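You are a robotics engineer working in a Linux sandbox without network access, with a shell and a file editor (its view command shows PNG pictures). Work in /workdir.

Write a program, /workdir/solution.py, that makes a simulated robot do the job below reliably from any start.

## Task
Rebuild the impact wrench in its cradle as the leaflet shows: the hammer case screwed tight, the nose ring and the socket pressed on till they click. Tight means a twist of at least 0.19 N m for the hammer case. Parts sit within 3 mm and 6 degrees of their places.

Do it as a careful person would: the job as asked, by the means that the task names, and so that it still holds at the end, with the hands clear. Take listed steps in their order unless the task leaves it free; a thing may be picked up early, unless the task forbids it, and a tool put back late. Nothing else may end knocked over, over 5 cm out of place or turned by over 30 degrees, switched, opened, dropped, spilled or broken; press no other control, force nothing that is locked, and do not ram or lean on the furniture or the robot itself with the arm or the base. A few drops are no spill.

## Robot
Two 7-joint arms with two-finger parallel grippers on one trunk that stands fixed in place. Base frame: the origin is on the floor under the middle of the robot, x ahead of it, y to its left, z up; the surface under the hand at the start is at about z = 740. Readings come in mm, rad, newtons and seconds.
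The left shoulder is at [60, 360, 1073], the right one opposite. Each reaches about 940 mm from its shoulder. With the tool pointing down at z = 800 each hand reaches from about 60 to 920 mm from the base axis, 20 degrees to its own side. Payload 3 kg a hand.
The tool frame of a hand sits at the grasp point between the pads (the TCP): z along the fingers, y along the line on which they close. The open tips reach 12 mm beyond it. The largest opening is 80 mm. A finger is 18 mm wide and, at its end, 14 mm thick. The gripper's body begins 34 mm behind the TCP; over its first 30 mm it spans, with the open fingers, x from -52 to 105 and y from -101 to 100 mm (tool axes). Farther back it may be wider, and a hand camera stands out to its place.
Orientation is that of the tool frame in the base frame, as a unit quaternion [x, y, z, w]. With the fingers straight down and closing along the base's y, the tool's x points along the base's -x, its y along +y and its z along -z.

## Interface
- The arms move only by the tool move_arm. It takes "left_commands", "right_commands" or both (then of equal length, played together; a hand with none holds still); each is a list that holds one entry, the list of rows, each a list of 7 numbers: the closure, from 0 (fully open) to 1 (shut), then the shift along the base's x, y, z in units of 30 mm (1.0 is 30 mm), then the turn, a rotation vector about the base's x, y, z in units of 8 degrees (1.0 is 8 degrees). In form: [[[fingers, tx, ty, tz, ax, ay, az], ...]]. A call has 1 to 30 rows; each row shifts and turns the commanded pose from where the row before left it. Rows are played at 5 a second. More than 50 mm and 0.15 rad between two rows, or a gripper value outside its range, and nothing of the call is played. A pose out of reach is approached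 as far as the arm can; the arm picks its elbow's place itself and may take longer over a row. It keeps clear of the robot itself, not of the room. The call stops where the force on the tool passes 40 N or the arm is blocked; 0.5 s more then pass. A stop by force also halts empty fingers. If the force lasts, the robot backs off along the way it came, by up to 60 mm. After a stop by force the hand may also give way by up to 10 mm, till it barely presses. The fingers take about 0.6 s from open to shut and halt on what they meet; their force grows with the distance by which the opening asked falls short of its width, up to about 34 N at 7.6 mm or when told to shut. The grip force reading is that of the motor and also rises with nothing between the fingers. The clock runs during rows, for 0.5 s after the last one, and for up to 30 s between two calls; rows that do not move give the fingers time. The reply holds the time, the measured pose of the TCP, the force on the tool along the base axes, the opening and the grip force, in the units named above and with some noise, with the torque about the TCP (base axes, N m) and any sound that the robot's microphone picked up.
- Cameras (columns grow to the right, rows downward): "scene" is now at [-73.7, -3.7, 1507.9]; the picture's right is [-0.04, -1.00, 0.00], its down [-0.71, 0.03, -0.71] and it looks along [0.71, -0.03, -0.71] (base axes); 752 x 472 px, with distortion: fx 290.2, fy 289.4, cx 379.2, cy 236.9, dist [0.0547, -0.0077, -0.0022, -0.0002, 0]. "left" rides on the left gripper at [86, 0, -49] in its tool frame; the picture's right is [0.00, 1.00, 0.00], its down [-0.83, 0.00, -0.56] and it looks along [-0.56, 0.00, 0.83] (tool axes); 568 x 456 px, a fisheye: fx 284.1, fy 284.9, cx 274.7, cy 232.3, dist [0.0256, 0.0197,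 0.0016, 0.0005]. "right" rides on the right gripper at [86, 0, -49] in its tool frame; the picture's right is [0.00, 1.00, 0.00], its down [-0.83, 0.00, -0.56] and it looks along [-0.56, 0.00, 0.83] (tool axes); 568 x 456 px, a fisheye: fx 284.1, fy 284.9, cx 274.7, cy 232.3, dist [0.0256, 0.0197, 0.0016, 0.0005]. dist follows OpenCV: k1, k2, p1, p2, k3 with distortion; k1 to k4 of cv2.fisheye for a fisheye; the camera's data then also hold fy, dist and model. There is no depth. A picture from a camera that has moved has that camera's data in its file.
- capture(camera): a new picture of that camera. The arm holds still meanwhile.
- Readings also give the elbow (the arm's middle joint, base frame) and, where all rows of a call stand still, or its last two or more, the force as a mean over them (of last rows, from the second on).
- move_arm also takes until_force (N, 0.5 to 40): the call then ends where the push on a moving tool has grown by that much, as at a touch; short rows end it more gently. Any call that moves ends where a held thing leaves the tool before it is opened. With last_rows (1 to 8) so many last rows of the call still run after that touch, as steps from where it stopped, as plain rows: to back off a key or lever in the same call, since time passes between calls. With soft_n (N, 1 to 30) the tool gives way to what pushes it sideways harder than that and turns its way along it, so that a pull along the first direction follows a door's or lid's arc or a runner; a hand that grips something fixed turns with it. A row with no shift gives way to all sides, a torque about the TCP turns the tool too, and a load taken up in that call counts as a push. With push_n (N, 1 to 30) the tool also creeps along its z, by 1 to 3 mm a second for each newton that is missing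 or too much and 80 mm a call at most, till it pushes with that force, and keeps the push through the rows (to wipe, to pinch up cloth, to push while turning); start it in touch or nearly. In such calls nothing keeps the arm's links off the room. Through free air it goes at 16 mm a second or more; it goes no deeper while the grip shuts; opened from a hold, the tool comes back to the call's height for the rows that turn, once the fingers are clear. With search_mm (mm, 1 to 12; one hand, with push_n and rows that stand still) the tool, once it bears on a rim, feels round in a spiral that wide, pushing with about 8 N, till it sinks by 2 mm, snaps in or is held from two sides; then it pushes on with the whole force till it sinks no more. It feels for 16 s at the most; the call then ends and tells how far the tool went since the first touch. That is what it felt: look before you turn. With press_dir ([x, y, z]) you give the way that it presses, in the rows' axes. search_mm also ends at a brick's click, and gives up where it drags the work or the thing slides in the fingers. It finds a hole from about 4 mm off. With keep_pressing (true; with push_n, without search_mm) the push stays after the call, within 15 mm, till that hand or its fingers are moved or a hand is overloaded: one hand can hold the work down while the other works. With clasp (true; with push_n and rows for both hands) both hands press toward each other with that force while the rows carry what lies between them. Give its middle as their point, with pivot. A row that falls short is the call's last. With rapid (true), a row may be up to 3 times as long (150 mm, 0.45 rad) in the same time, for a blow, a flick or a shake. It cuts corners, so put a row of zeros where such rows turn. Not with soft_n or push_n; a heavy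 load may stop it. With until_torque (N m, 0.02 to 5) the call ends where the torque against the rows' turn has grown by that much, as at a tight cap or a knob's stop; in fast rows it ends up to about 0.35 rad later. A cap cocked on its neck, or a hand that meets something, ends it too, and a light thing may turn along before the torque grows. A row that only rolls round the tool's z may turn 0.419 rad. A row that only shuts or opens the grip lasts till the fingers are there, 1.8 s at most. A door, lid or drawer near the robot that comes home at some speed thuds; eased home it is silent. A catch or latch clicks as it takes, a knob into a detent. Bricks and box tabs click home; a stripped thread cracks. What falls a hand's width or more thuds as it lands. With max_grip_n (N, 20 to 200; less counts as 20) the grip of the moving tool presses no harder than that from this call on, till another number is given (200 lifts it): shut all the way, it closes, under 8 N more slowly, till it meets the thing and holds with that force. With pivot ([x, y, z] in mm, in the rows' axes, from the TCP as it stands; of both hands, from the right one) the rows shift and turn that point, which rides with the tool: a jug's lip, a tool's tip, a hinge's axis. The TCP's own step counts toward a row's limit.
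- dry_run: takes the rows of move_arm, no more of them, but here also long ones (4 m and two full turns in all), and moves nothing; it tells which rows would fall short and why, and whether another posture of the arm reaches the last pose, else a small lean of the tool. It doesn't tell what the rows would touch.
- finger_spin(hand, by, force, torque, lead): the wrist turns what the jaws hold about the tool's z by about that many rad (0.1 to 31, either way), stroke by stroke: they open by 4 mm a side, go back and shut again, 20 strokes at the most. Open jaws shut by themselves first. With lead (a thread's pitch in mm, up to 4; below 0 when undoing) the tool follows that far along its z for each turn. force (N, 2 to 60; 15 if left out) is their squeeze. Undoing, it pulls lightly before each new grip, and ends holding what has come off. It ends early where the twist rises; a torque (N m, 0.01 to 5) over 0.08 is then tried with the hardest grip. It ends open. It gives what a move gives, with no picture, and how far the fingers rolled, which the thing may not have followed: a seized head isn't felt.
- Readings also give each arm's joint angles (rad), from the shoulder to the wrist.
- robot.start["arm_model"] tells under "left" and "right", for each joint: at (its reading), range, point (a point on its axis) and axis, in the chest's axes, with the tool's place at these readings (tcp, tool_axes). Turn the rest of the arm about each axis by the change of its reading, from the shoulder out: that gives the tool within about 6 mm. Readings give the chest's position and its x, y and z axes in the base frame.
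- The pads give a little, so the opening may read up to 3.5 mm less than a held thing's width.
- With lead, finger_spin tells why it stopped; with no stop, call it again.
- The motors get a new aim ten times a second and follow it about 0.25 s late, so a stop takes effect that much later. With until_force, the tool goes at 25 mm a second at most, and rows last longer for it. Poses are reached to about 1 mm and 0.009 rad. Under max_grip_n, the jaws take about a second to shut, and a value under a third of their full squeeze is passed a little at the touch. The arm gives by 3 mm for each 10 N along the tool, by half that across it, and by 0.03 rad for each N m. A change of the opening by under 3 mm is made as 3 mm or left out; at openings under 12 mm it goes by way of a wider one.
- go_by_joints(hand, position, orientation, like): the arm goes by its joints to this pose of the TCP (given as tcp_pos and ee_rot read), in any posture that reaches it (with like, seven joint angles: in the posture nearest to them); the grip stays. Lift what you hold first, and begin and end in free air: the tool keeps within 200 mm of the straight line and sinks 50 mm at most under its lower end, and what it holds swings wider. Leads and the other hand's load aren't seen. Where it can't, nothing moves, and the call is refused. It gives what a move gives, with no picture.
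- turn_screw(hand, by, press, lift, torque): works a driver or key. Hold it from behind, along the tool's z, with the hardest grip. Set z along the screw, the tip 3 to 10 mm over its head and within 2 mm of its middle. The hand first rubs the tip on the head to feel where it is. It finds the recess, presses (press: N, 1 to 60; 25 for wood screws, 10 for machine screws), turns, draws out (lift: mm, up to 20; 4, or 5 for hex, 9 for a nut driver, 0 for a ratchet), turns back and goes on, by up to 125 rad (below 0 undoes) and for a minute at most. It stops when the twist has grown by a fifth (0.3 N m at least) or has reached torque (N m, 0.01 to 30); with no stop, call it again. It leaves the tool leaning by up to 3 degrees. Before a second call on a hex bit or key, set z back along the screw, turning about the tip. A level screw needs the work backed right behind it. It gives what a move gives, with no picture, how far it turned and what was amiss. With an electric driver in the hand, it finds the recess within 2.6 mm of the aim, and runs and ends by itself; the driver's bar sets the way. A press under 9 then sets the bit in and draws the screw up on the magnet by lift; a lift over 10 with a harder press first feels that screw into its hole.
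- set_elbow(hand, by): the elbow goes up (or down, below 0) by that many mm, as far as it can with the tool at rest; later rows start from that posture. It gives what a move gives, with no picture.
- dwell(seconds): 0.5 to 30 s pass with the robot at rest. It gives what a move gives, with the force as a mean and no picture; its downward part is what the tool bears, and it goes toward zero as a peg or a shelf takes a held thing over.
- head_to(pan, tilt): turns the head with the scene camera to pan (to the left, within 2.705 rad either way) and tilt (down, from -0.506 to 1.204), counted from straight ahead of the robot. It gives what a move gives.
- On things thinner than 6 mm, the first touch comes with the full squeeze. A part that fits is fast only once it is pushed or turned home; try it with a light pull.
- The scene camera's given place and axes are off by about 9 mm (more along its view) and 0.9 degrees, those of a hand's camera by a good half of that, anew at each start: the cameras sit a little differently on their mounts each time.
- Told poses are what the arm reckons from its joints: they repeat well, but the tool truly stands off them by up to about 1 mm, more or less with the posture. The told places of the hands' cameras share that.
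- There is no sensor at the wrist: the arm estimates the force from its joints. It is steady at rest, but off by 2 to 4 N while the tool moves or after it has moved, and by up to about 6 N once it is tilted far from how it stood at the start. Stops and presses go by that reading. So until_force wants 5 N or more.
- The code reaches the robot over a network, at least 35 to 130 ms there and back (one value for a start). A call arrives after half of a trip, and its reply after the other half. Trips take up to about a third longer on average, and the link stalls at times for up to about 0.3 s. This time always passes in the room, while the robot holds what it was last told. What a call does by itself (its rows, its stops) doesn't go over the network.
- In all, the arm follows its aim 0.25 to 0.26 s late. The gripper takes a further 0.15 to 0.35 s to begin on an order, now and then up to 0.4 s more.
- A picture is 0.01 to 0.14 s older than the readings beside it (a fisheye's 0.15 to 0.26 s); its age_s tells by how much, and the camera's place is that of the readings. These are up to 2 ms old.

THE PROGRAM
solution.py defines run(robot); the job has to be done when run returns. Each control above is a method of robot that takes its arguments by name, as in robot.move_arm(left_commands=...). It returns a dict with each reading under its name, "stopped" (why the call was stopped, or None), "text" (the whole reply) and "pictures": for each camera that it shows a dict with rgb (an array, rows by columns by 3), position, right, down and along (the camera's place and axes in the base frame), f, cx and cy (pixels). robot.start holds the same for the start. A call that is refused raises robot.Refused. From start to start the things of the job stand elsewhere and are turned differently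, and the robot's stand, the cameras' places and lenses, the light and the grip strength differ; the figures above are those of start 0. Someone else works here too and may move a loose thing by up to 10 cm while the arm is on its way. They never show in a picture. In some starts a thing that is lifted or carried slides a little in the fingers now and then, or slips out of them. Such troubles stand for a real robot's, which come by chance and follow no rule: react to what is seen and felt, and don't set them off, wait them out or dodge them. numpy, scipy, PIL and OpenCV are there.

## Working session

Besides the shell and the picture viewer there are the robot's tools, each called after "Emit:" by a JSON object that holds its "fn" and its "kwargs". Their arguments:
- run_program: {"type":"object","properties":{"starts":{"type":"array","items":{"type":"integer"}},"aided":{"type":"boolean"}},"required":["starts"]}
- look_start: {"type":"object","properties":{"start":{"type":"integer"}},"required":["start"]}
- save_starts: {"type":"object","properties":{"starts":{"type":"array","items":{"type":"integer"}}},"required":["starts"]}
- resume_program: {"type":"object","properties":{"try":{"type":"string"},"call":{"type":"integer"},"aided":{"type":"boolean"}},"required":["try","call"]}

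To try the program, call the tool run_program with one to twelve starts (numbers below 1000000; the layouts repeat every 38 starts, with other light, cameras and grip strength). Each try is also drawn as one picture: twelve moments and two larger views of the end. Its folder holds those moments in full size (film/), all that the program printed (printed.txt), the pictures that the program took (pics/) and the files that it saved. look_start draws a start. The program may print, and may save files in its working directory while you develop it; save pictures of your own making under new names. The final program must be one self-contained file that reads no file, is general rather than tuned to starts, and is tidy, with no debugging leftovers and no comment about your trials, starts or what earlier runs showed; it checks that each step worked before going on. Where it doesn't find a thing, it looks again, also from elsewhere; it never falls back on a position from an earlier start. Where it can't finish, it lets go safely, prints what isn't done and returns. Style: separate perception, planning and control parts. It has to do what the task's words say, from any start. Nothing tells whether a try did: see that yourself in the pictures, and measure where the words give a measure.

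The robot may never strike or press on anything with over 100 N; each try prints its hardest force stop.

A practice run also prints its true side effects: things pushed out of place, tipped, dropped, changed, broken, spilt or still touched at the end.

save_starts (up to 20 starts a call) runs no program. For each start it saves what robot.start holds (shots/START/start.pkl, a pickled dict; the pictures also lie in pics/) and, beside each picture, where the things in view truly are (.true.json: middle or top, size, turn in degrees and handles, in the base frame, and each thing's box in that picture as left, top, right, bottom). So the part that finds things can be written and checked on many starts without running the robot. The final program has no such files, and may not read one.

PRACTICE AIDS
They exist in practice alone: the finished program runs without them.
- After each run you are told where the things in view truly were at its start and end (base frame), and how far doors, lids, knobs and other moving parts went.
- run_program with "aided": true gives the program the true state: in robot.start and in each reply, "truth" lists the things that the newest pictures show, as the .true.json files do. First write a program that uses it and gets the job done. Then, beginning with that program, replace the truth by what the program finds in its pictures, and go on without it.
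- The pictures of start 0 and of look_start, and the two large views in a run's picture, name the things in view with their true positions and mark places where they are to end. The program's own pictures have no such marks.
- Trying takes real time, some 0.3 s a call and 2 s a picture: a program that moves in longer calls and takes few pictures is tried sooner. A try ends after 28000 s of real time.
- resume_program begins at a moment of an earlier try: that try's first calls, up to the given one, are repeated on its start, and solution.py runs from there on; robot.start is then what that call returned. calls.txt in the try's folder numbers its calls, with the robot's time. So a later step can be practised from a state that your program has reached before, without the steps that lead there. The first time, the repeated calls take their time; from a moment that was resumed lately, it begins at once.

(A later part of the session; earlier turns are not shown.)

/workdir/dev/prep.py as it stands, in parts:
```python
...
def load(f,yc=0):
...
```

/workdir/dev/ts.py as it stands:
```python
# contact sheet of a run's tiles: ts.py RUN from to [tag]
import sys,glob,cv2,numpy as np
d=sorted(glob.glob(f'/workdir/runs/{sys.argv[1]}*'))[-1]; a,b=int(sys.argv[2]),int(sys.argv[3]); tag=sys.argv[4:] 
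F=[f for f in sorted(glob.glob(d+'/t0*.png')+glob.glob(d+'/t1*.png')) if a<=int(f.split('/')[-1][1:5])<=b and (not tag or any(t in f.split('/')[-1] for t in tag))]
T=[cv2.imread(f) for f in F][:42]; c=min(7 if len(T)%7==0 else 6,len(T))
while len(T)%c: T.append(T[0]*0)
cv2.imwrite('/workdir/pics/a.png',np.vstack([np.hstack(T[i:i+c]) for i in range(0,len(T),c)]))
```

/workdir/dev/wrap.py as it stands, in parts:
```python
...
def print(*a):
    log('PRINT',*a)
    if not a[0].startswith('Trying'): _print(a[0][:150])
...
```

```bash
cd /workdir && f=runs/026_start8/log.txt; awk '/STEP 14 hammer case call 376/,/STEP 14 hammer case call 381/' $f | cut -c1-200; tail -n 26 $f | head -8 | cut -c1-200; cat src/50_plan.py
```

```text
STEP 14 hammer case call 376 t=579s cpu=123
   #377 move_a r18  [ 788.1 -252.1  888.6] F[-0.9 -0.3 -0.3] w79.8  
   #379 move_a r27  [ 788.1 -252.1  888.7] F[-0.5 -0.1 -1.4] w79.8  
  rec hammer  [ 788.18 -298.38  778.76] t90.9@90 y90.0 s0.54
  plan cost 4.8 grasp [ 788.18 -226.39  777.65] lean 54 yaw 83 home [665.56  -0.1  806.11] t0.0@0 y60.1 fall 0.0
   #381 move_a r26  [ 784.9 -189.   828. ] F[-1.   0.1 -0.8] w70.7 stopped in row 23 (right hand): the arm was blocked (forearm on something outside); the commanded pose is now the measured one {'the 
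  MISHAP the right hand did not get to where it was sent
PRINT Trying again: the right hand did not get to where it was sent.
STEP 14 hammer case call 381 t=590s cpu=124
     reg [-0.23 -0.33 -0.15] s0.50
     reg [-0.49 -0.05  0.14] s0.53
  seated socket [665.91   0.13 901.74] t0.4@41 y81.5 s0.63
     off [-0.   -0.55 -0.37]
PRINT The wrench is rebuilt.
   #460 move_a r13  [ 655.  -135.2  906.4] F[ 0.5 -0.1 -1. ] w80.1 stopped in row 9 (right hand): the arm was blocked (forearm on something outside); the commanded pose is now the measured one {'the r
  MISHAP the right hand did not get to where it was sent
END call 460 t=813s cpu=134
# ======================================================================
# Planning
# ======================================================================

SIDES = {"left": 1, "right": -1}

# The angles between the tool and a part's axis at which the part may be taken.
SLANTS = [0] + [sign * angle for angle in (10, 20, 30, 38, 45, 52, 60) for sign in (1, -1)]
WIDE_SLANTS = [0] + [sign * angle for angle in (20, 45, 60, 75, 90, 105, 120, 135) for sign in (1, -1)]


def tool_axes(yaw=0.0, lean=0.0):
    """The tool pointing down, then leaning its tip away from the camera's side, then turned."""
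    return turn(UP, yaw) @ turn((0, 1, 0), -lean) @ np.diag([-1.0, 1.0, -1.0])


def camera_at(point, yaw=0.0, lean=0.0):
    """The tool's pose that puts its camera at a point."""
    R = tool_axes(yaw, lean)
    return Pose(R, point - R @ NOMINAL_MOUNT.p)


def lean_of(tool):
    return angle_between(tool.axis, -UP)


def shoulder(side):
    return np.array([60.0, 360.0 * SIDES[side], 1073.0])


def wrist_turn(side, tool):
    """The tool's yaw, counted on from the middle of the wrist's range."""
    middle = heading(tool.p - 150 * tool.axis - shoulder(side)) - 45 * SIDES[side]
    yaw = heading(-(swing(tool.axis, -UP) @ tool.R)[:, 0])
    return middle + wrap(yaw - middle), abs(wrap(yaw - middle))


def in_reach(side, tool):
    """Whether the arm is long enough and the wrist turns far enough."""
    wrist = tool.p - 207 * tool.axis - shoulder(side)
    along = wrist @ tool.axis
    stretch = np.hypot(along, np.linalg.norm(wrist - along * tool.axis) - 88)
    return 260 < stretch < 708 and wrist_turn(side, tool)[1] < 152


class Relief:
    """What is in a hand's way: the heights of all things on a grid of 1 mm, and tool poses that have failed."""

    CORNER, SIZE = np.array([200, -900]), np.array([1000, 1800])

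    def __init__(self, solids, base=None, barred=()):
        self.barred = barred
        self.top = np.full(self.SIZE, TABLE, np.float32) if base is None else base.top.copy()
        for shape, pose in solids:
            points = pose(shape.fine_skin)
            np.maximum.at(self.top, self._cells(points), points[:, 2].astype(np.float32))
        self._widened = {}

    def _cells(self, points):
        return tuple(np.clip(np.rint(points[:, :2] - self.CORNER).astype(int), 0, self.SIZE - 1).T)

    def heights(self, points, margin):
        """The top of whatever is within margin (sideways) of each point."""
        if margin not in self._widened:
            self._widened[margin] = cv2.dilate(self.top, disc(margin))
        return self._widened[margin][self._cells(points)]

    def gap(self, points, margin):
        """How far the points may sink before one is within margin of something."""
        return float(np.min(points[:, 2] - self.heights(points, margin)))

    def hand_gap(self, tool, opening, margin=2):
        """How far the hand may sink; the body keeps more distance than the fingers."""
        return min(self.gap(tool(fingers(opening).skin), margin), self.gap(tool(PALM.coarse_skin), margin + 5) - 3)

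    def bars(self, tool):
        """Whether a pose is like one that has failed, at or a little before that one."""
        return any(np.trace(tool.R.T @ other.R) > 2.88 and np.linalg.norm((tool.p - other.p)[:2])
                   < 15 + 50 * np.linalg.norm(tool.axis[:2]) for other in self.barred)

    def raised(self, tool, clearance=14):
        """The pose, lifted until the open hand is well clear."""
        return tool.shifted(max(0.0, clearance - self.hand_gap(tool, 80, 14)) * UP)


@dataclass
class Grasp:
    """Where the tool goes to take a thing, and with what opening."""
    thing: Thing
    tool: Pose
    opening: float
    cost: float

    @property
    def held(self):
        return self.tool.inv() @ self.thing.pose


def pad_contact(part, tool, half_width=9):
    """The length of the part's waist that lies between the pads, with the tool in the part's frame."""
    _, low, high = part.waist
    points = tool.local(np.arange(low + 0.25, high, 0.5)[:, None] * UP)
    return 0.5 * np.sum((np.abs(points[:, 0]) < half_width) & (points[:, 2] > -7) & (points[:, 2] < FINGERTIP - 1))


def fouls(part, tool):
    """Whether the hand would touch the part anywhere but at its waist."""
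    width = part.waist[0]
    return (part.shape.distance(tool(fingers(width + 2).skin)).min() < 0.3
            or PALM.distance(tool.local(part.shape.skin)).min() < 1.5)


def make_grasp(side, thing, tool, spare, relief):
    """The grasp at a pose, drawn back as far as the surroundings ask; None if it would not hold."""
    part, pose = thing.part, thing.pose
    width, low, high = part.waist
    opening = min(width + spare, 80)
    back = max(0.0, 0.4 - min(relief.hand_gap(tool, w) for w in (opening, width))) / -tool.axis[2]
    tool = tool.shifted(-back * tool.axis)
    contact = pad_contact(part, pose.inv() @ tool)
    if contact < min(5, 0.4 * (high - low)) or fouls(part, pose.inv() @ tool):
        return None
    if min(relief.hand_gap(tool.shifted(-way * tool.axis), opening) for way in (0, 8, 20, 40)) < 0.1:
        return None
    cramped = relief.hand_gap(tool, opening, 6) < -1
    slant, camera_low = angle_between(tool.axis, -pose.axis), tool.R[:, 0] @ pose.axis < 0
    return Grasp(thing, tool, opening, slant / 15 + camera_low * slant / (2 * width) + lean_of(tool) / 30
                 + wrist_turn(side, tool)[1] / 150 + back / 4 + 8 / contact + 1.5 * cramped + (13 - spare) / 5
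                 + 8 * tool.R[2, 1] ** 2 + 6 * relief.bars(tool))


def grasps(side, thing, relief, anyhow=False):
    """The grasps that suit building a thing in, or (anyhow) all that lift it; the cheapest first."""
    part, found = thing.part, []
    holds = part.holds + tuple(np.arange(part.waist[1] + 7, part.waist[2] - 9, 12)) * anyhow
    for way in [thing] + [thing.upturned] * part.two_way:
        level_roll = heading(way.pose.R.T @ np.cross(UP, way.pose.axis)) - 90
        for roll, slant, hold in product(np.arange(0, 360, 15), WIDE_SLANTS if anyhow else SLANTS, holds):
            tool = way.pose @ Pose(tool_axes(level_roll + roll, slant), hold * UP)
            if lean_of(tool) < 60.5 and in_reach(side, tool):
                found += [make_grasp(side, way, tool, spare, relief) for spare in (13, 8)]
    return sorted(filter(None, found), key=lambda grasp: grasp.cost)


@dataclass
class Setting:
    """How a held part is set on the stack: its home, and how far above it the fingers let go."""
    home: Pose
    fall: float
    cost: float


def settings(side, part, held, homes, relief, most_fall):
    """The ways to bring a part, held so in the tool's frame, to one of its homes; the cheapest first."""
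    found, opening = [], part.waist[0] + 6
    for home in homes:
        tool = home @ held.inv()
        if not in_reach(side, tool) or lean_of(tool) > 66:
            continue
        fall = max(0.0, 0.6 - min(relief.hand_gap(tool, w, 1) for w in (opening, part.waist[0])))
        if fall <= most_fall:
            cramped = relief.hand_gap(tool.shifted(fall * UP), opening, 4) < 0
            outward = unit(tool.p - shoulder(side))[:2] @ tool.axis[:2]
            slantwise = abs(wrap(heading(tool.R[:, 1]) - 90 + 50 * SIDES[side], 180))
            found.append(Setting(home, fall, fall / 4 + cramped - 4 * min(outward, 0.65) + slantwise / 60
                                 + wrist_turn(side, tool)[1] / 100 + 6 * relief.bars(tool)))
    return sorted(found, key=lambda setting: setting.cost)


@dataclass
class Plan:
    """How a thing is taken and set down."""
    grasp: Grasp
    setting: Setting

    @property
    def cost(self):
        return self.grasp.cost + self.setting.cost


def best_plan(side, options, homes, relief, most_fall):
    """The cheapest way to take a thing by one of these grasps to one of the homes, or None."""
    best = None
    for grasp in options[:300]:
        if best and grasp.cost > best.cost + 1:
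            break
        for setting in settings(side, grasp.thing.part, grasp.held, homes, relief, most_fall)[:1]:
            best = min(filter(None, (best, Plan(grasp, setting))), key=lambda plan: plan.cost)
    return best


def relocation(side, thing, places, homes, relief):
    """A plan to one of the places (lists of poses), if possible to one from which it can be built in."""
    options, fallback = grasps(side, thing, relief, anyhow=True), None
    for poses in places if options else ():
        plan = best_plan(side, options, poses, relief, 3)
        if plan and best_plan(side, grasps(side, Thing(thing.part, plan.setting.home), relief), homes, relief,
                              thing.part.fall):
            return plan
        fallback = fallback or plan
    return fallback


def best_shove(side, thing, relief, way=24):
    """How the open fingers, astride a thing, can push it toward free room: a grasp and a shift, or None."""
    points, options = thing.pose(thing.part.shape.skin), []
    for yaw, hold in product(range(0, 360, 15), (0.25, 0.5, 0.75)):
        tool = Pose(tool_axes(yaw), thing.pose(hold * thing.part.shape.height * UP))
        between = points[np.abs(tool.local(points)[:, 0]) < 12]
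        opening = 2 * np.abs(tool.local(between)[:, 1]).max() + 7
        for shift in (way * tool.R[:, 1], -way * tool.R[:, 1]):
            gap = min(relief.hand_gap(tool.shifted(share * shift), round(opening)) for share in (0, 0.5, 1))
            start = tool.shifted(max(0.8 - gap, points[:, 2].max() - tool.p[2] - 30) * UP)
            bite = between[:, 2].max() - start.p[2] + FINGERTIP
            if opening < 80 and bite > 3 and in_reach(side, start) and relief.gap(points + shift, 2) > -2.5:
                crowded = np.mean(relief.heights(points + shift, 25) > points[:, 2].min() + 3)
                cost = 3 * crowded + 4 / bite + abs(hold - 0.5) + wrist_turn(side, start)[1] / 300 + relief.bars(start)
                options.append((Grasp(thing, start, opening, cost), shift))
    return min(options, key=lambda option: option[0].cost, default=None)


def rests(side, thing, spot, standing):
    """Poses in which a part can wait on a level spot: standing, or lying with its top toward the arm."""
    shape, pose = thing.part.shape, thing.pose
    if standing:
        turns = [turn(UP, yaw) @ swing(pose.axis, UP) @ pose.R for yaw in range(0, 360, 20)]
    else:
        flat = turn(UP, -heading(pose.axis)) @ swing(pose.axis, level(heading(pose.axis))) @ pose.R
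        turns = [turn(UP, heading(shoulder(side) - spot) + off) @ flat for off in (0, -25, 25, -50, 50)]
    return [Pose(R, spot - R @ shape.middle - ((shape.skin - shape.middle) @ R[2]).min() * UP) for R in turns]


def viewpoints(side, thing, relief, screens):
    """Two tool poses that show a thing from close by and from different sides."""
    middle, options = thing.middle, []
    points = thing.pose(thing.part.shape.coarse_skin)
    across = np.cross(UP, shoulder(side) - middle)
    for yaw, lean in product(range(0, 360, 30), (0, 15, 30)):
        tool = Pose(tool_axes(yaw), middle + (50 + 1.1 * thing.part.shape.radius) * UP)
        tool = relief.raised(tool.turned(turn(across, lean), middle))
        eye = tool(NOMINAL_MOUNT.p)
        hidden = np.any([shape.hides(pose.local(points), pose.local(eye)) for shape, pose in screens], 0).mean()
        if in_reach(side, tool.shifted(10 * unit(middle - shoulder(side)))):
            cost = 3 * hidden + lean / 30 + wrist_turn(side, tool)[1] / 150 + np.linalg.norm(eye - middle) / 100
            options.append((tool, eye - middle, cost + 6 * relief.bars(tool)))
    pairs = [(a[2] + b[2] + abs(angle_between(a[1], b[1]) - 55) / 12, a[0], b[0]) for a, b in combinations(options, 2)]
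    return min(pairs, key=lambda pair: pair[0])[1:] if pairs else ()


def station(side, housing, relief, bearing=0.0):
    """Where an idle hand waits and watches the work; with a bearing, from nearer the robot."""
    tool = camera_at(housing.p + (-10, 265 * SIDES[side], 66), -90 * SIDES[side], 35)
    return relief.raised(tool.turned(turn(UP, bearing * SIDES[side]), housing.p))


def showing(side, held, housing):
    """Poses for a holding hand and for the other one, whose camera then sees the underside of the load."""
    spot, across = housing.p + (-60, 0, 185), np.array([0.0, SIDES[side], 0.0])
    tools = [Pose(turn(np.cross(UP, across), tilt) @ turn(UP, yaw), spot) @ held.inv()
             for tilt, yaw in product((25, 45, 65), range(0, 360, 15))]
    holder = min(tools, key=lambda tool: 9 * (not in_reach(side, tool)) + 2 * max(tool.axis @ across, 0)
                 + lean_of(tool) / 30 + wrist_turn(side, tool)[1] / 150)
    return holder, camera_at(spot - 150 * across - 30 * UP, 90 * SIDES[side], 55)


def from_above(side, point, relief, opening):
    """The handiest pose that points straight down at a point."""
    tools = [Pose(tool_axes(yaw), point) for yaw in range(0, 360, 15)]
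    return min(tools, key=lambda tool: wrist_turn(side, tool)[1] - 20 * min(relief.hand_gap(tool, opening), 0))


def watching_bearing(side, plan):
    """The bearing from which a hand on this side sees the part past the fingers that hold it."""
    part, held, home = plan.grasp.thing.part, plan.grasp.held, plan.setting.home
    eye = (held @ home.inv())(home.p + (0, 265 * SIDES[side], 40))
    hidden = fingers(part.waist[0]).hides(held(part.shape.skin), eye, 0.5)
    return 50.0 if hidden.mean() > 0.75 else 0.0


def free_spots(side, chart, bare, relief, radius, count=3):
    """Level places, bare for some way around, where the arm works with ease."""
    heights = relief.heights(chart.points.reshape(-1, 3), 2).reshape(bare.shape)
    kernel = disc(radius / 2 + 3)
    flat = cv2.dilate(heights, kernel) - cv2.erode(heights, kernel) < 1
    low = np.pad(bare & (heights < TABLE + BOARD_THICKNESS + 1), 1).astype(np.uint8)
    room = 2 * cv2.distanceTransform(low, cv2.DIST_L2, 5)[1:-1, 1:-1]
    reach = np.linalg.norm((chart.points - shoulder(side))[..., :2], axis=-1)
    merit = np.where(flat & (room > radius), np.minimum(room - radius, 45) - np.abs(reach - 600) / 4, -np.inf)
    spots = []
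    while len(spots) < count and np.isfinite(merit.max()):
        cell = np.unravel_index(merit.argmax(), merit.shape)
        spots.append(np.r_[chart.points[cell][:2], heights[cell]])
        merit[np.linalg.norm(chart.points - chart.points[cell], axis=-1) < 70] = -np.inf
    return spots


def route(side, start, goal, relief, openings, load=None):
    """Poses that lead from start to goal over everything; load holds points that ride with the tool."""
    riders = np.vstack([fingers(opening).skin for opening in openings] + [PALM.coarse_skin]
                       + ([] if load is None else [load]))
    clearance = 12 if load is None else 18
    yaws = [wrist_turn(side, tool)[0] for tool in (start, goal)]
    count = 1 + int(max(np.linalg.norm((goal.p - start.p)[:2]) / 24, abs(yaws[1] - yaws[0]) / 7.5,
                        angle_between(start.axis, goal.axis) / 6))
    poses = []
    for share in np.linspace(0, 1, count + 1):
        lean = swing(-UP, unit(start.axis + share * (goal.axis - start.axis)))
        poses.append(Pose(lean @ tool_axes(yaws[0] + share * (yaws[1] - yaws[0])), start.p + share * (goal.p - start.p)))
    heights = np.array([pose.p[2] + max(0.0, clearance - relief.gap(pose(riders), 16)) for pose in poses])
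    heights = np.minimum(np.maximum.accumulate(heights), np.maximum.accumulate(heights[::-1])[::-1])
    return [Pose(pose.R, (*pose.p[:2], z)) for pose, z in zip(poses, heights)] + [goal]
```

```bash
cd /workdir && f=runs/026_start8/log.txt; grep "#381\|#460" $f | cut -c100-700; ls runs/026_start8/film; head -3 runs/026_start8/calls.txt; python3 - <<'E'
import pickle,glob,numpy as np
np.set_printoptions(precision=2,suppress=True,linewidth=170)
for f in sorted(glob.glob('runs/026_start8/s0*.pkl')):
    r=pickle.load(open(f,'rb'))['readings']
    print(f[-8:-4],np.array(r['left_elbow']).round(),np.array(r['left_joint angles']),np.array(r['right_elbow']).round(),np.array(r['right_joint angles']))
d=pickle.load(open('shots/0/start.pkl','rb'))
for j in d['arm_model']['right'].items(): print(j)
E
```

```text
the arm was blocked (forearm on something outside); the commanded pose is now the measured one {'the right forearm leant on something, up to 45 N': '', 'hardest press of base, trunk or arm so far': '43 N', 'stops so far': 1}
he arm was blocked (forearm on something outside); the commanded pose is now the measured one {'the right forearm leant on something, up to 53 N': '', 'hardest press of base, trunk or arm so far': '43 N', 'stops so far': 2}
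00_0s.png
01_26s.png
02_94s.png
03_135s.png
04_202s.png
05_257s.png
06_364s.png
07_458s.png
08_639s.png
09_794s.png
10_1073s.png
11_1131s.png
1 2.6 s move_arm
2 2.7 s capture
3 2.9 s capture
0030 [ 183.  300. 1370.] [ 0.74  0.19 -0.48  2.28  0.14  0.69  1.37] [ 182. -301. 1370.] [ 0.76  0.19 -0.52  2.29  0.15  0.69  1.35]
0048 [ 276.  202. 1260.] [ 0.69  0.71 -0.19  1.55  0.17  0.9  -0.11] [ 273. -326. 1318.] [ 0.12  0.47  0.09  1.97  0.85  0.78 -2.02]
0071 [ 384.  388. 1104.] [-0.34  1.45  1.5   1.47 -1.45  1.51 -0.44] [ 273. -327. 1318.] [ 0.12  0.47  0.09  1.97  0.85  0.78 -2.02]
0088 [ 383.  383. 1118.] [-0.33  1.39  1.42  1.45 -1.36  1.45  0.5 ] [ 273. -327. 1318.] [ 0.12  0.47  0.09  1.97  0.85  0.78 -2.01]
0098 [ 375.  420. 1135.] [-0.44  1.32  1.35  1.5  -1.29  1.37  0.65] [ 273. -327. 1318.] [ 0.12  0.47  0.09  1.97  0.85  0.78 -2.01]
0122 [ 356.  436. 1187.] [-0.52  1.13  1.31  1.59 -1.13  1.32 -0.08] [ 273. -327. 1318.] [ 0.12  0.47  0.1   1.97  0.85  0.78 -2.01]
0130 [ 365.  472. 1107.] [-0.59  1.37  1.22  1.57 -1.12  1.04 -0.5 ] [ 273. -327. 1318.] [ 0.12  0.47  0.1   1.97  0.85  0.78 -2.01]
0138 [ 358.  490. 1108.] [-0.65  1.37  1.21  1.68 -1.24  0.92 -0.9 ] [ 273. -327. 1318.] [ 0.12  0.47  0.1   1.97  0.85  0.77 -2.01]
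0158 [ 362.  375. 1195.] [-0.3   1.07  1.14  1.64 -1.25  1.12 -1.76] [ 273. -327. 1318.] [ 0.11  0.47  0.1   1.97  0.85  0.77 -2.01]
0180 [ 367.  349. 1184.] [-0.2   1.09  1.08  1.43 -0.99  1.22 -0.58] [ 205. -279. 1354.] [ 0.39  0.28  0.25  2.25  2.1  -0.02 -2.19]
0232 [ 332.  305. 1246.] [ 0.01  0.81  0.69  1.53 -0.52  1.01  1.89] [ 275. -339. 1318.] [ 0.02  0.47  0.2   1.98  0.79  0.75 -1.98]
0249 [ 352.  351. 1218.] [-0.2   0.95  0.96  1.56 -0.85  1.1  -0.  ] [ 275. -339. 1318.] [ 0.02  0.47  0.2   1.98  0.79  0.75 -1.98]
0267 [ 352.  335. 1218.] [-0.14  0.94  0.89  1.52 -0.79  1.07  0.48] [ 275. -339. 1318.] [ 0.02  0.47  0.2   1.98  0.79  0.75 -1.98]
0284 [ 350.  349. 1222.] [-0.21  0.95  1.    1.52 -0.84  1.14 -0.13] [ 275. -339. 1318.] [ 0.02  0.47  0.2   1.98  0.79  0.75 -1.98]
0303 [ 299.  565. 1160.] [-0.96  1.22  1.28  1.98 -0.81  0.75 -0.97] [ 265. -196. 1268.] [ 0.76  0.68 -0.27  1.55  0.21  0.93 -0.2 ]
0320 [ 299.  565. 1160.] [-0.96  1.22  1.28  1.98 -0.81  0.74 -0.97] [ 265. -196. 1268.] [ 0.76  0.68 -0.27  1.54  0.21  0.96 -0.19]
0341 [ 299.  565. 1161.] [-0.96  1.22  1.28  1.98 -0.81  0.74 -0.97] [ 265. -206. 1276.] [ 0.72  0.65 -0.22  1.53  0.15  0.98 -0.45]
0359 [ 299.  565. 1161.] [-0.96  1.22  1.28  1.98 -0.81  0.74 -0.97] [ 256. -210. 1286.] [ 0.74  0.61 -0.25  1.55  0.18  0.99 -0.34]
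0376 [ 299.  565. 1161.] [-0.96  1.22  1.28  1.98 -0.81  0.74 -0.97] [ 263. -211. 1281.] [ 0.7   0.63 -0.2   1.52  0.13  1.01 -0.53]
0381 [ 298.  565. 1162.] [-0.96  1.21  1.28  1.98 -0.8   0.74 -0.97] [ 327. -177. 1117.] [ 0.73  1.22 -0.56  1.03 -0.39  1.25 -0.76]
0405 [ 299.  564. 1163.] [-0.96  1.21  1.28  1.98 -0.8   0.74 -0.98] [ 292. -261. 1281.] [ 0.31  0.63  0.28  1.53 -0.19  1.   -0.68]
0426 [ 299.  564. 1164.] [-0.96  1.21  1.28  1.98 -0.79  0.74 -0.98] [ 291. -267. 1284.] [ 0.28  0.62  0.33  1.52 -0.22  1.03 -0.65]
('at', [0.1138, 0.11153, 0.08674, 1.90189, -0.01117, 1.12836, 0.20403])
('range', [[-2.86234, 2.86234], [-1.72788, 1.72788], [-2.86234, 2.86234], [0.10472, 3.03687], [-2.86234, 2.86234], [-0.57596, 3.12414], [-3.64774, 2.07694]])
('point', [[60.0, -360.0, 0.0], [60.0, -360.0, 0.0], [95.0, -356.0, 314.0], [175.3, -339.6, 304.9], [549.9, -262.8, 215.1], [549.9, -262.8, 215.1], [636.1, -245.0, 108.1]])
('axis', [[0.0, 0.0, 1.0], [-0.1135, 0.9935, 0.0], [0.1106, 0.0126, 0.9938], [-0.1986, 0.98, 0.0096], [0.885, 0.1835, -0.428], [-0.2033, 0.9791, -0.0004], [0.0003, -0.0003, -1.0]])
('slides', [False, False, False, False, False, False, False])
('tcp', [636.1, -245.0, 8.1])
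('tool_axes', [[-1.0, -0.0006, -0.0003], [-0.0006, 1.0, -0.0003], [0.0003, -0.0003, -1.0]])
```

```bash
cd /workdir && python3 - <<'E'
import cv2,numpy as np
a=[cv2.imread(f'runs/026_start8/film/{n}.png') for n in('10_1073s','11_1131s')]
print(a[0].shape)
cv2.imwrite('pics/a.png',np.hstack([cv2.resize(x[60:420,250:752],None,fx=1.3,fy=1.3) for x in a]))
E
grep -A32 "STEP 16" runs/026_start8/log.txt | grep "#" | cut -c1-110; tail -n 32 runs/026_start8/log.txt | grep "#" | cut -c1-110
```

```text
(400, 640, 3)
   #427 move_a r9  [665.   -0.4 981.5] F[ 0.5 -0.5 -1.4] w80.1  {'hardest press of base, trunk or arm so far':
   #429 move_a r23  [665.3  -0.8 981.8] F[ 0.1  0.7 -0.7] w80.1  {'hardest press of base, trunk or arm so far'
   #431 move_a r24  [ 771.5 -405.4  828.6] F[-0.2  0.   0.1] w80.1  {'hardest press of base, trunk or arm so f
   #433 move_a r23  [ 771.8 -405.8  828.4] F[-0.5 -0.6 -0.9] w80.1  {'hardest press of base, trunk or arm so f
   #435 move_a r22  [ 788.8 -374.7  796.8] F[-1.  -0.8 -0.6] w39.9  {'hardest press of base, trunk or arm so f
   #437 move_a r15 {'until_force': 8} [ 775.7 -397.8  755.3] F[-0.9  0.   0.9] w39.9  {'hardest press of base,
   #438 move_a r4  [ 775.7 -397.7  755.3] F[-1.2  0.6 -0.5] w27.6  {'hardest press of base, trunk or arm so fa
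   #439 move_a r30  [636.7 -96.4 963.5] F[ 0.8 -0.2 -2.5] w27.6  {'hardest press of base, trunk or arm so far'
   #440 move_a r12  [ 602.5  -24.2 1013.5] F[ 0.6  0.9 -4.1] w27.6  {'hardest press of base, trunk or arm so f
   #441 move_a l10  [ 604.7   60.5 1012.3] F[-0.6  2.  -2.3] w79.8  {'hardest press of base, trunk or arm so f
   #445 move_a l2  [ 605.2  120.3 1012.2] F[-0.3  0.9 -2.1] w79.8  {'hardest press of base, trunk or arm so fa
   #446 move_a l10  [655.3 166.7 890.2] F[ 0.7  1.  -1. ] w79.8  {'hardest press of base, trunk or arm so far'
   #447 move_a r26  [665.2   0.5 959.7] F[ 1.7 -0.4 -2.3] w27.6  {'hardest press of base, trunk or arm so far'
   #450 move_a r6  [664.6  -0.5 946.4] F[ 0.8  0.2 -3.3] w27.6  {'hardest press of base, trunk or arm so far':
   #451 move_a r4  [665.5  -0.4 946.2] F[ 0.6  0.3 -2.8] w27.6  {'hardest press of base, trunk or arm so far':
   #452 move_a r16 {'until_force': 6} [665.6  -0.3 934.1] F[ 0.8 -0.7 -1.3] w27.6 stopped in row 13 (right han
   #453 move_a r4  [665.6  -0.4 934.2] F[ 0.7 -0.7 -1.8] w32.5  {'hardest press of base, trunk or arm so far':
   #454 move_a r10  [658.4 -42.2 961.4] F[ 0.8  0.8 -1.6] w32.5  {'hardest press of base, trunk or arm so far'
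   #455 move_a r16  [665.6   0.9 967.4] F[ 0.1 -0.9 -0.7] w5.2  {'hardest press of base, trunk or arm so far':
   #456 move_a r25 {'until_force': 33} [665.7   1.6 950.8] F[-4.7 -4.  23.6] w5.2  {'heard': 'snap', 'hardest 
   #457 move_a r10  [665.7   0.8 989. ] F[ 1.3  0.1 -1.4] w5.2  {'hardest press of base, trunk or arm so far':
   #460 move_a r13  [ 655.  -135.2  906.4] F[ 0.5 -0.1 -1. ] w80.1 stopped in row 9 (right hand): the arm was 
```

View /workdir/pics/a.png

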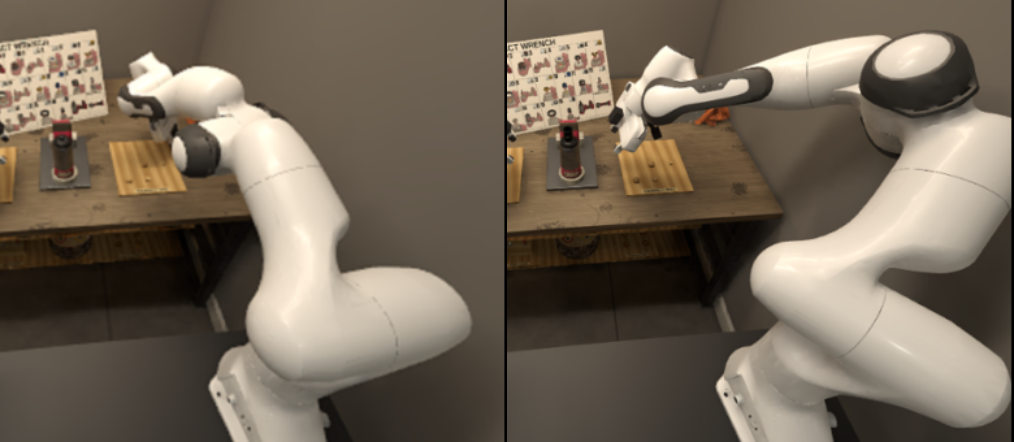

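```bash
cd /workdir && ls shots | tr '\n' ' '; python3 - <<'E'
import cv2,numpy as np,pickle
T=[]
for s in (0,1,2,3,5,9,14,20,27):
    d=pickle.load(open(f'shots/{s}/start.pkl','rb')); T.append(cv2.resize(d['pictures']['scene']['rgb'][...,::-1],(420,264)))
cv2.imwrite('pics/a.png',np.vstack([np.hstack(T[i:i+3]) for i in(0,3,6)]))
E
```

```text
0 1 10 11 12 13 14 15 16 17 18 19 2 20 21 22 23 24 25 26 27 28 29 3 30 31 32 33 34 35 36 37 38 39 4 5 6 7 8 9 
```

View /workdir/pics/a.png

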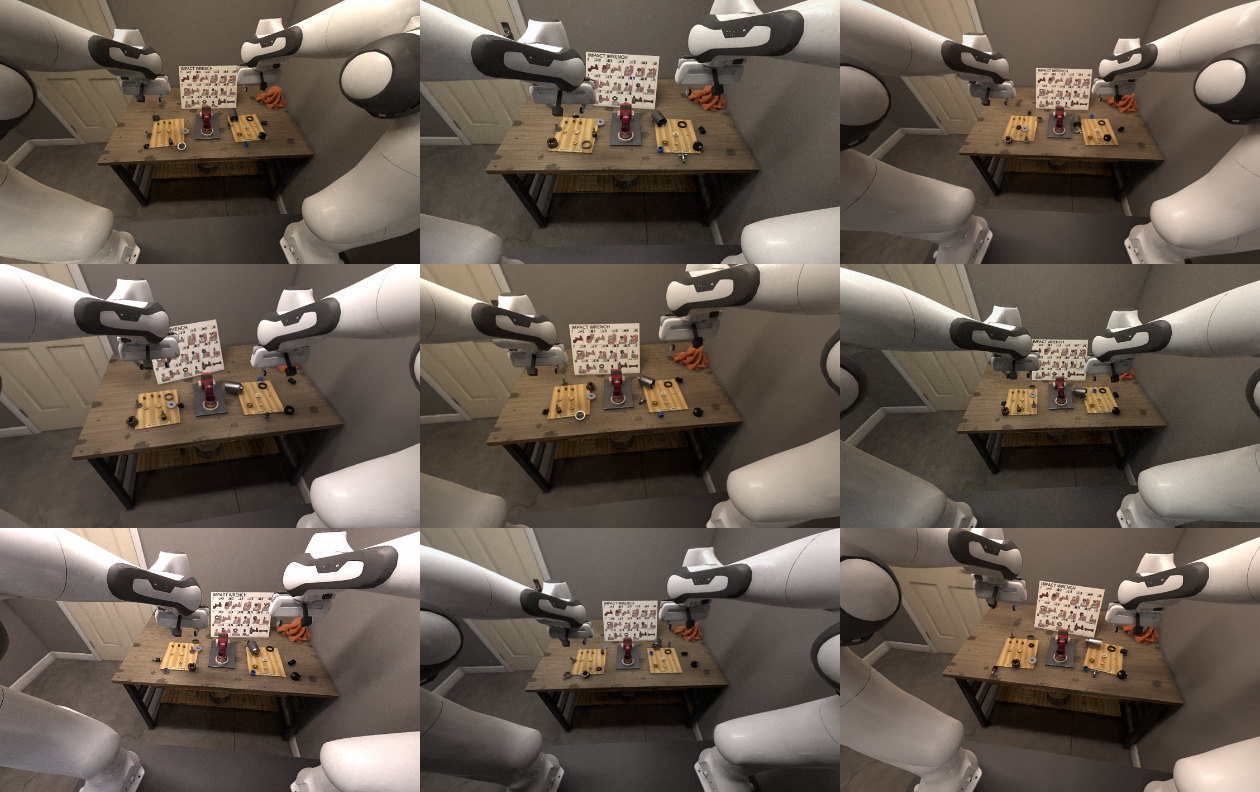

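```bash
cd /workdir && python3 dev/ts.py 026 188 228 held && cat dev/t27.py && cat src/40_search.py | head -90
```

```text
from st import *
ims=[]
for run in sys.argv[1:]:
  for f in recs(run,'*held'):
    d=rec(f); V=d['views']; part=d['thing'].part; held=Pose(*d['held']); t0=time.time(); r=fit_held(V,part,held,d['screens']); e=V[0].tool@held
    print(f[-14:-9],part.name,f'{r.score:.2f} was {d["score"]:.2f}',(r.middle-e(part.shape.middle))@V[0].tool.R,np.degrees(Rotation.from_matrix(r.pose.R@e.R.T).as_rotvec())@V[0].tool.R,f'{time.time()-t0:.1f}s')
    ims+=[tile(v,r.middle,part.shape.radius*1.15+5,visible_edges(v,part.shape,r.pose,2.,d['screens'])[0],n=220) for v in V]
sheet(ims,6)
# ======================================================================
# Perception: searching for a part
# ======================================================================

class Patch:
    """The edges that a view shows around a point, at 1 pixel a mm, sorted by their direction."""

    DIRECTIONS = 12

    def __init__(self, view, middle, half):
        ahead = unit(middle - view.eye)
        across = unit(np.cross(ahead, view.camera.R[:, 1]))
        self.frame = Pose(np.array([across, np.cross(ahead, across), ahead]).T, view.eye)
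        self.depth, self.half = np.linalg.norm(middle - view.eye), half
        u, v = np.meshgrid(*[np.arange(-half, half + 1.0)] * 2)
        pixels = view.project(self.frame(np.dstack([u, v, np.full(u.shape, self.depth)])))
        image = sample(view.smooth, pixels, cv2.INTER_CUBIC)
        dx, dy = (cv2.Sobel(image, -1, *order) / 8 for order in ((1, 0), (0, 1)))
        xx, xy, yy = (dx * dx).mean(-1), (dx * dy).mean(-1), (dy * dy).mean(-1)
        angle = 0.5 * np.arctan2(2 * xy, xx - yy)
        slope = np.sqrt(xx + yy)
        step, grid = np.dstack([np.cos(angle), np.sin(angle)]), np.dstack([u, v]) + half
        crest = (slope >= sample(slope, grid + step)) & (slope >= sample(slope, grid - step))
        contrast = slope / (image.mean(-1) + 25)
        clear = crest * view.framed(pixels) * contrast / (contrast + 0.05)
        layers = []
        for k in range(self.DIRECTIONS):
            layer = (255 * clear * np.cos(angle - k * np.pi / self.DIRECTIONS) ** 12).astype(np.uint8)
            layers.append(cv2.GaussianBlur(cv2.dilate(layer, np.ones((3, 3), np.uint8)), (0, 0), 1.1))
        self.layers = np.array(layers)

    def project(self, points):
        q = self.frame.local(points)
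        return q[..., :2] * self.depth / q[..., 2:] + self.half

    def votes(self, points, tangents, span):
        """How well (0 to 255) each set of edge points meets edges, for shifts of -span to span pixels in twos."""
        pixels = self.project(points)
        along = self.project(points + tangents) - pixels
        layer = np.rint(np.arctan2(along[..., 0], -along[..., 1]) * self.DIRECTIONS / np.pi).astype(int) % self.DIRECTIONS
        windows = sliding_window_view(self.layers, (2 * span + 1,) * 2, (1, 2))[..., ::2, ::2]
        corner = np.clip(np.rint(pixels).astype(int) - span, 0, windows.shape[1] - 1)
        return windows[layer, corner[..., 1], corner[..., 0]].sum(1, dtype=np.uint16) // points.shape[1]


@lru_cache(maxsize=None)
def aspect(shape, slant, bearing, count=56):
    """Evenly spread edge points (from the middle) and tangents, as seen from one direction."""
    sight = turn(UP, bearing) @ turn((0, 1, 0), slant) @ UP
    points, tangents = shape.outline(shape.middle + 280 * sight, 0.8)
    seen_length = np.cumsum(np.linalg.norm(np.cross(tangents, sight), axis=1))
    chosen = np.searchsorted(seen_length, (np.arange(count) + 0.5) / count * seen_length[-1])
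    return np.array([points[chosen] - shape.middle, tangents[chosen]]) @ turn(UP, bearing)


@lru_cache(maxsize=None)
def attitudes(part, tumbled):
    """The ways in which a part may be turned at rest; a tumbled one may also be upside down."""
    shape = part.shape
    tilts = [0, 8, 15, 22, 29] + [80, 91, 102] * part.can_lie
    if tumbled:
        tilts += [40, 52] + [66, 114] * part.can_lie + [180, 170, 160, 150] * (not part.two_way)
    spacing, found = np.clip(260 / shape.radius, 6, 12), []
    for tilt in tilts:
        rolls = np.arange(0, shape.period or 1, 20) if part is not ANVIL or not 60 < tilt < 120 else [0]
        ways = np.linspace(0, 360, max(1, round(360 * np.sin(np.radians(tilt)) / spacing)), endpoint=False)
        found += [turn(UP, way) @ turn((0, 1, 0), tilt) @ turn(UP, roll) for way in ways for roll in rolls]
    return np.array(found)


def rough_poses(views, shape, turns, middles, shifts, count=3):
    """The likeliest poses among the turns, each with its middle moved by one of the shifts."""
    axes, span = turns[:, :, 2], 2 * int(0.45 * np.linalg.norm(shifts, axis=1).max() + 1.5)
    half = int(1.1 * shape.radius + np.linalg.norm(middles - middles.mean(0), axis=1).max() / 2) + span + 6
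    total = np.zeros((len(turns), len(shifts)), np.uint16)
    for view in views:
        patch = Patch(view, middles.mean(0), half)
        sight = unit(view.eye - middles)
        own = np.einsum("nij,ni->nj", turns, sight)
        slants = 6 * np.rint(np.degrees(np.arccos(own[:, 2])) / 6).astype(int)
        bearings = 10 * np.rint(np.degrees(np.arctan2(own[:, 1], own[:, 0])) / 10).astype(int) % (shape.period or 10)
        edges = np.array([aspect(shape, *key) for key in zip(slants.tolist(), bearings.tolist())])
        side = unit(np.cross(axes, sight))
        frames = np.stack([np.cross(side, axes), side, axes], 1)
        votes = patch.votes(edges[:, 0] @ frames + middles[:, None], edges[:, 1] @ frames, span)
        cell = np.clip(np.rint((patch.project(middles.mean(0) + shifts) - patch.half + span) / 2), 0, span).astype(int)
        total += votes[:, cell[:, 1], cell[:, 0]]
    best, found = total.max(1) / (255 * len(views)), []
    for _ in range(count):
        k = best.argmax()
```

View /workdir/pics/a.png

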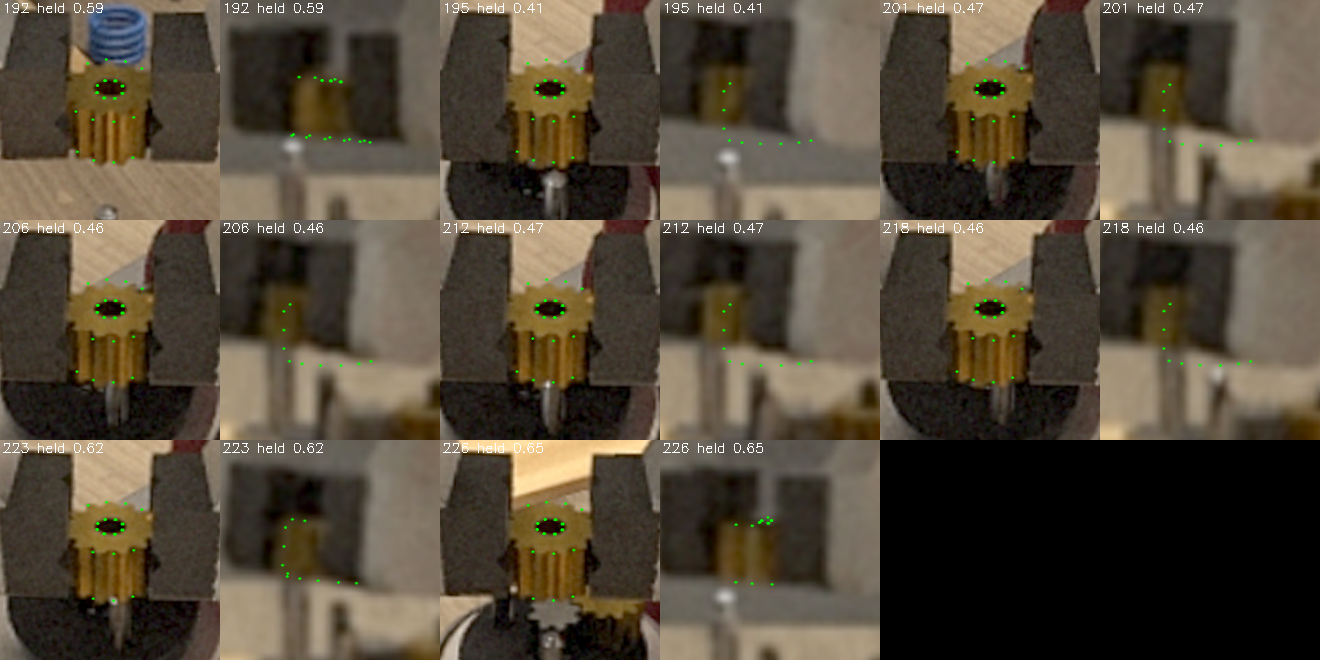

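```bash
cd /workdir && sed -n 60,158p src/30_view.py; cat dev/st.py; ls runs/*/v*held.pkl | cut -d/ -f2 | uniq -c
```

```text
        return cv2.GaussianBlur(self.rgb.astype(np.float32), (0, 0), 0.6)

    def edge_offsets(self, pixels, normals, reach):
        """Along each normal, the way (pixels) to the likeliest edge and how clear it is (0 to 1)."""
        steps = np.arange(-np.ceil(reach) - 1, np.ceil(reach) + 1.1, 0.5)
        across = pixels[:, None] + steps[:, None] * normals[:, None]
        along = (normals[:, ::-1] * [1, -1])[:, None]
        profile = sum(sample(self.smooth, across + k * along, cv2.INTER_CUBIC) for k in (-1.3, 0, 1.3)) / 3
        slope = np.linalg.norm(profile[:, 2:] - profile[:, :-2], axis=-1) / np.sqrt(3)
        left, mid, right = slope[:, :-2], slope[:, 1:-1], slope[:, 2:]
        contrast = mid / (profile[:, 2:-2].mean(-1) + 25)
        clear = contrast ** 2 / (contrast ** 2 + 0.06 ** 2)
        rank = ((mid >= left) & (mid > right)) * clear * contrast ** 0.3 * np.exp(-(steps[2:-2] / reach) ** 2)
        at = np.arange(len(pixels)), rank.argmax(1)
        bend = np.minimum(left[at] + right[at] - 2 * mid[at], -1e-6)
        shift = np.clip((left[at] - right[at]) / (2 * bend), -0.5, 0.5)
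        return steps[2:-2][at[1]] + 0.5 * shift, clear[at] * (rank[at] > 0)


def sample(image, pixels, how=cv2.INTER_LINEAR):
    """The image's values at a 2-D array of pixel places."""
    pixels = np.asarray(pixels, np.float32)
    return cv2.remap(image, pixels[..., 0], pixels[..., 1], how, borderMode=cv2.BORDER_REPLICATE)


def disc(radius):
    """A round kernel."""
    a = np.arange(-int(radius), int(radius) + 1)
    return (np.hypot(a, a[:, None]) <= radius + 0.3).astype(np.uint8)


def screened(view, points, screens, grow=0.5):
    """Which points are hidden by one of the screens, solids given as (shape, pose)?"""
    hidden = np.zeros(len(points), bool)
    for shape, pose in screens:
        if shape is not PALM or np.linalg.norm(pose.p - view.tool.p) > 10:
            hidden |= shape.hides(pose.local(points), pose.local(view.eye), grow)
    return hidden


def visible_edges(view, shape, pose, step, screens=()):
    """Points, pixels and picture normals of the shape's edges that the view shows."""
    points, tangents = shape.outline(pose.local(view.eye), step)
    points, tangents = pose(points), tangents @ pose.R.T
    keep = view.shows(points) & (np.abs(np.sum(tangents * unit(points - view.eye), 1)) < 0.96)
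    keep &= ~screened(view, points, screens)
    points, tangents = points[keep], tangents[keep]
    pixels = view.project(points)
    along = unit(view.project(points + 0.1 * tangents) - pixels)
    return points, pixels, along[:, ::-1] * [1, -1]


def pixel_rates(view, points, pixels, normals):
    """How far each edge moves along its normal (pixels) for 1 mm along the base's axes."""
    moved = view.project(points + 0.1 * np.eye(3)[:, None])
    return np.sum((moved - pixels) * normals, -1).T / 0.1


@dataclass
class Fit:
    """A pose found in pictures; score is the share of the shape's edges that were seen there."""
    pose: Pose
    score: float
    count: int = 0


def fit_pose(views, shape, start, shift=(9, 9, 9), twist=(30, 30, 30), axes=np.eye(3), screens=(),
             reaches=(5, 4, 3, 2, 1.5, 1.5), step=1.5, expected=None):
    """Moves the shape from start until its edges lie on the pictures' edges.

    shift (mm) and twist (degrees) tell how far, along axes, it may be from the expected pose.
    """
    expected = expected or start
    middle = shape.middle
    frame = np.kron(np.eye(2), axes.T)
    prior = frame.T @ np.diag(1 / np.r_[shift, np.radians(twist)] ** 2) @ frame
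    pose, score, count = start, 0.0, 0
    for reach in reaches:
        about, rows, gaps, clear = pose(middle), [], [], []
        for view in views:
            points, pixels, normals = visible_edges(view, shape, pose, step, screens)
            if len(points):
                gap, strength = view.edge_offsets(pixels, normals, reach)
                rates = pixel_rates(view, points, pixels, normals)
                rows.append(np.c_[rates, np.cross(points - about, rates)])
                gaps.append(gap)
                clear.append(strength)
        if not rows:
            return Fit(pose, 0.0)
        rows, gaps, clear = np.vstack(rows), np.concatenate(gaps), np.concatenate(clear)
        off = np.r_[about - expected(middle), Rotation.from_matrix(pose.R @ expected.R.T).as_rotvec()]
        move = np.zeros(6)
        for width in (0.6 * reach, 0.4 * reach, 0.3 * reach):
            weight = clear / (1 + ((gaps - rows @ move) / width) ** 2) ** 2
            weighted = rows.T * weight
            move = np.linalg.solve(weighted @ rows + prior, weighted @ gaps - prior @ off)
        pose = pose.turned(Rotation.from_rotvec(move[3:]).as_matrix(), about).shifted(move[:3])
        score, count = float(np.mean(clear * np.exp(-((gaps - rows @ move) / 0.9) ** 2))), len(gaps)
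    return Fit(pose, score, count)
from env import *
BY={p.name:p for p in STEPS}
def pp(P): return f'{P.p} t{P.tilt:.1f}@{heading(P.axis):.0f} y{P.yaw:.1f}'
def rd(run): return sorted(glob.glob(f'/workdir/runs/{run}*'))[-1]
def state(run,n):
    d=pickle.load(open(f'{rd(run)}/s{n:04d}.pkl','rb')); T=lambda L:[Thing(BY[n],Pose(R,p),s) for n,R,p,s in L]
    b=Bench(Pose(*d['housing']),[(BOARDS[h],Pose(*p)) for h,p in zip(SIDES,d['boards'])],Pose(*d['leaflet'])); b.loose=T(d['loose']); b.stack=T(d['stack'])
    for k,(c0,m) in d['bare'].items():
        c=Chart.__new__(Chart); c.points=c0+2.*np.dstack([*np.indices(m.shape),0*m]); c.count=m; b.bare[k]=c,m
    return b,d
def unpack(d):
    v=View.__new__(View); v.__dict__.update(d); v.rgb=cv2.imdecode(d['rgb'],1); v.tool=Pose(*d['tool']); v.camera=Pose(*d['camera']); v.eye=v.camera.p; return v
def rec(f):
    d=pickle.load(open(f,'rb')); K=dict(HOUSING=HOUSING,CRADLE=HANDLE,HANDLE=HANDLE,BASE_PLATE=BASE_PLATE,PALM=PALM,LEAFLET=LEAFLET,**BOARDS,**{p.name:p.shape for p in STEPS})
    d['views']=[unpack(v) for v in d['views']]; d['screens']=[(K[n] if isinstance(n,str) else fingers(n),Pose(R,p)) for n,R,p in d['screens']]
    d['thing']=Thing(BY[d['part']],Pose(*d['pose']),d['score']); return d
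def recs(run,pat='*'): return sorted(glob.glob(f'{rd(run)}/v{pat}.pkl'))
      3 013_start0
      6 016_start0
      1 017_start0
      1 018_start0
     11 019_start0
     21 020_start0
      1 021_start0
     17 023_start8
      4 024_start8
     26 026_start8
```

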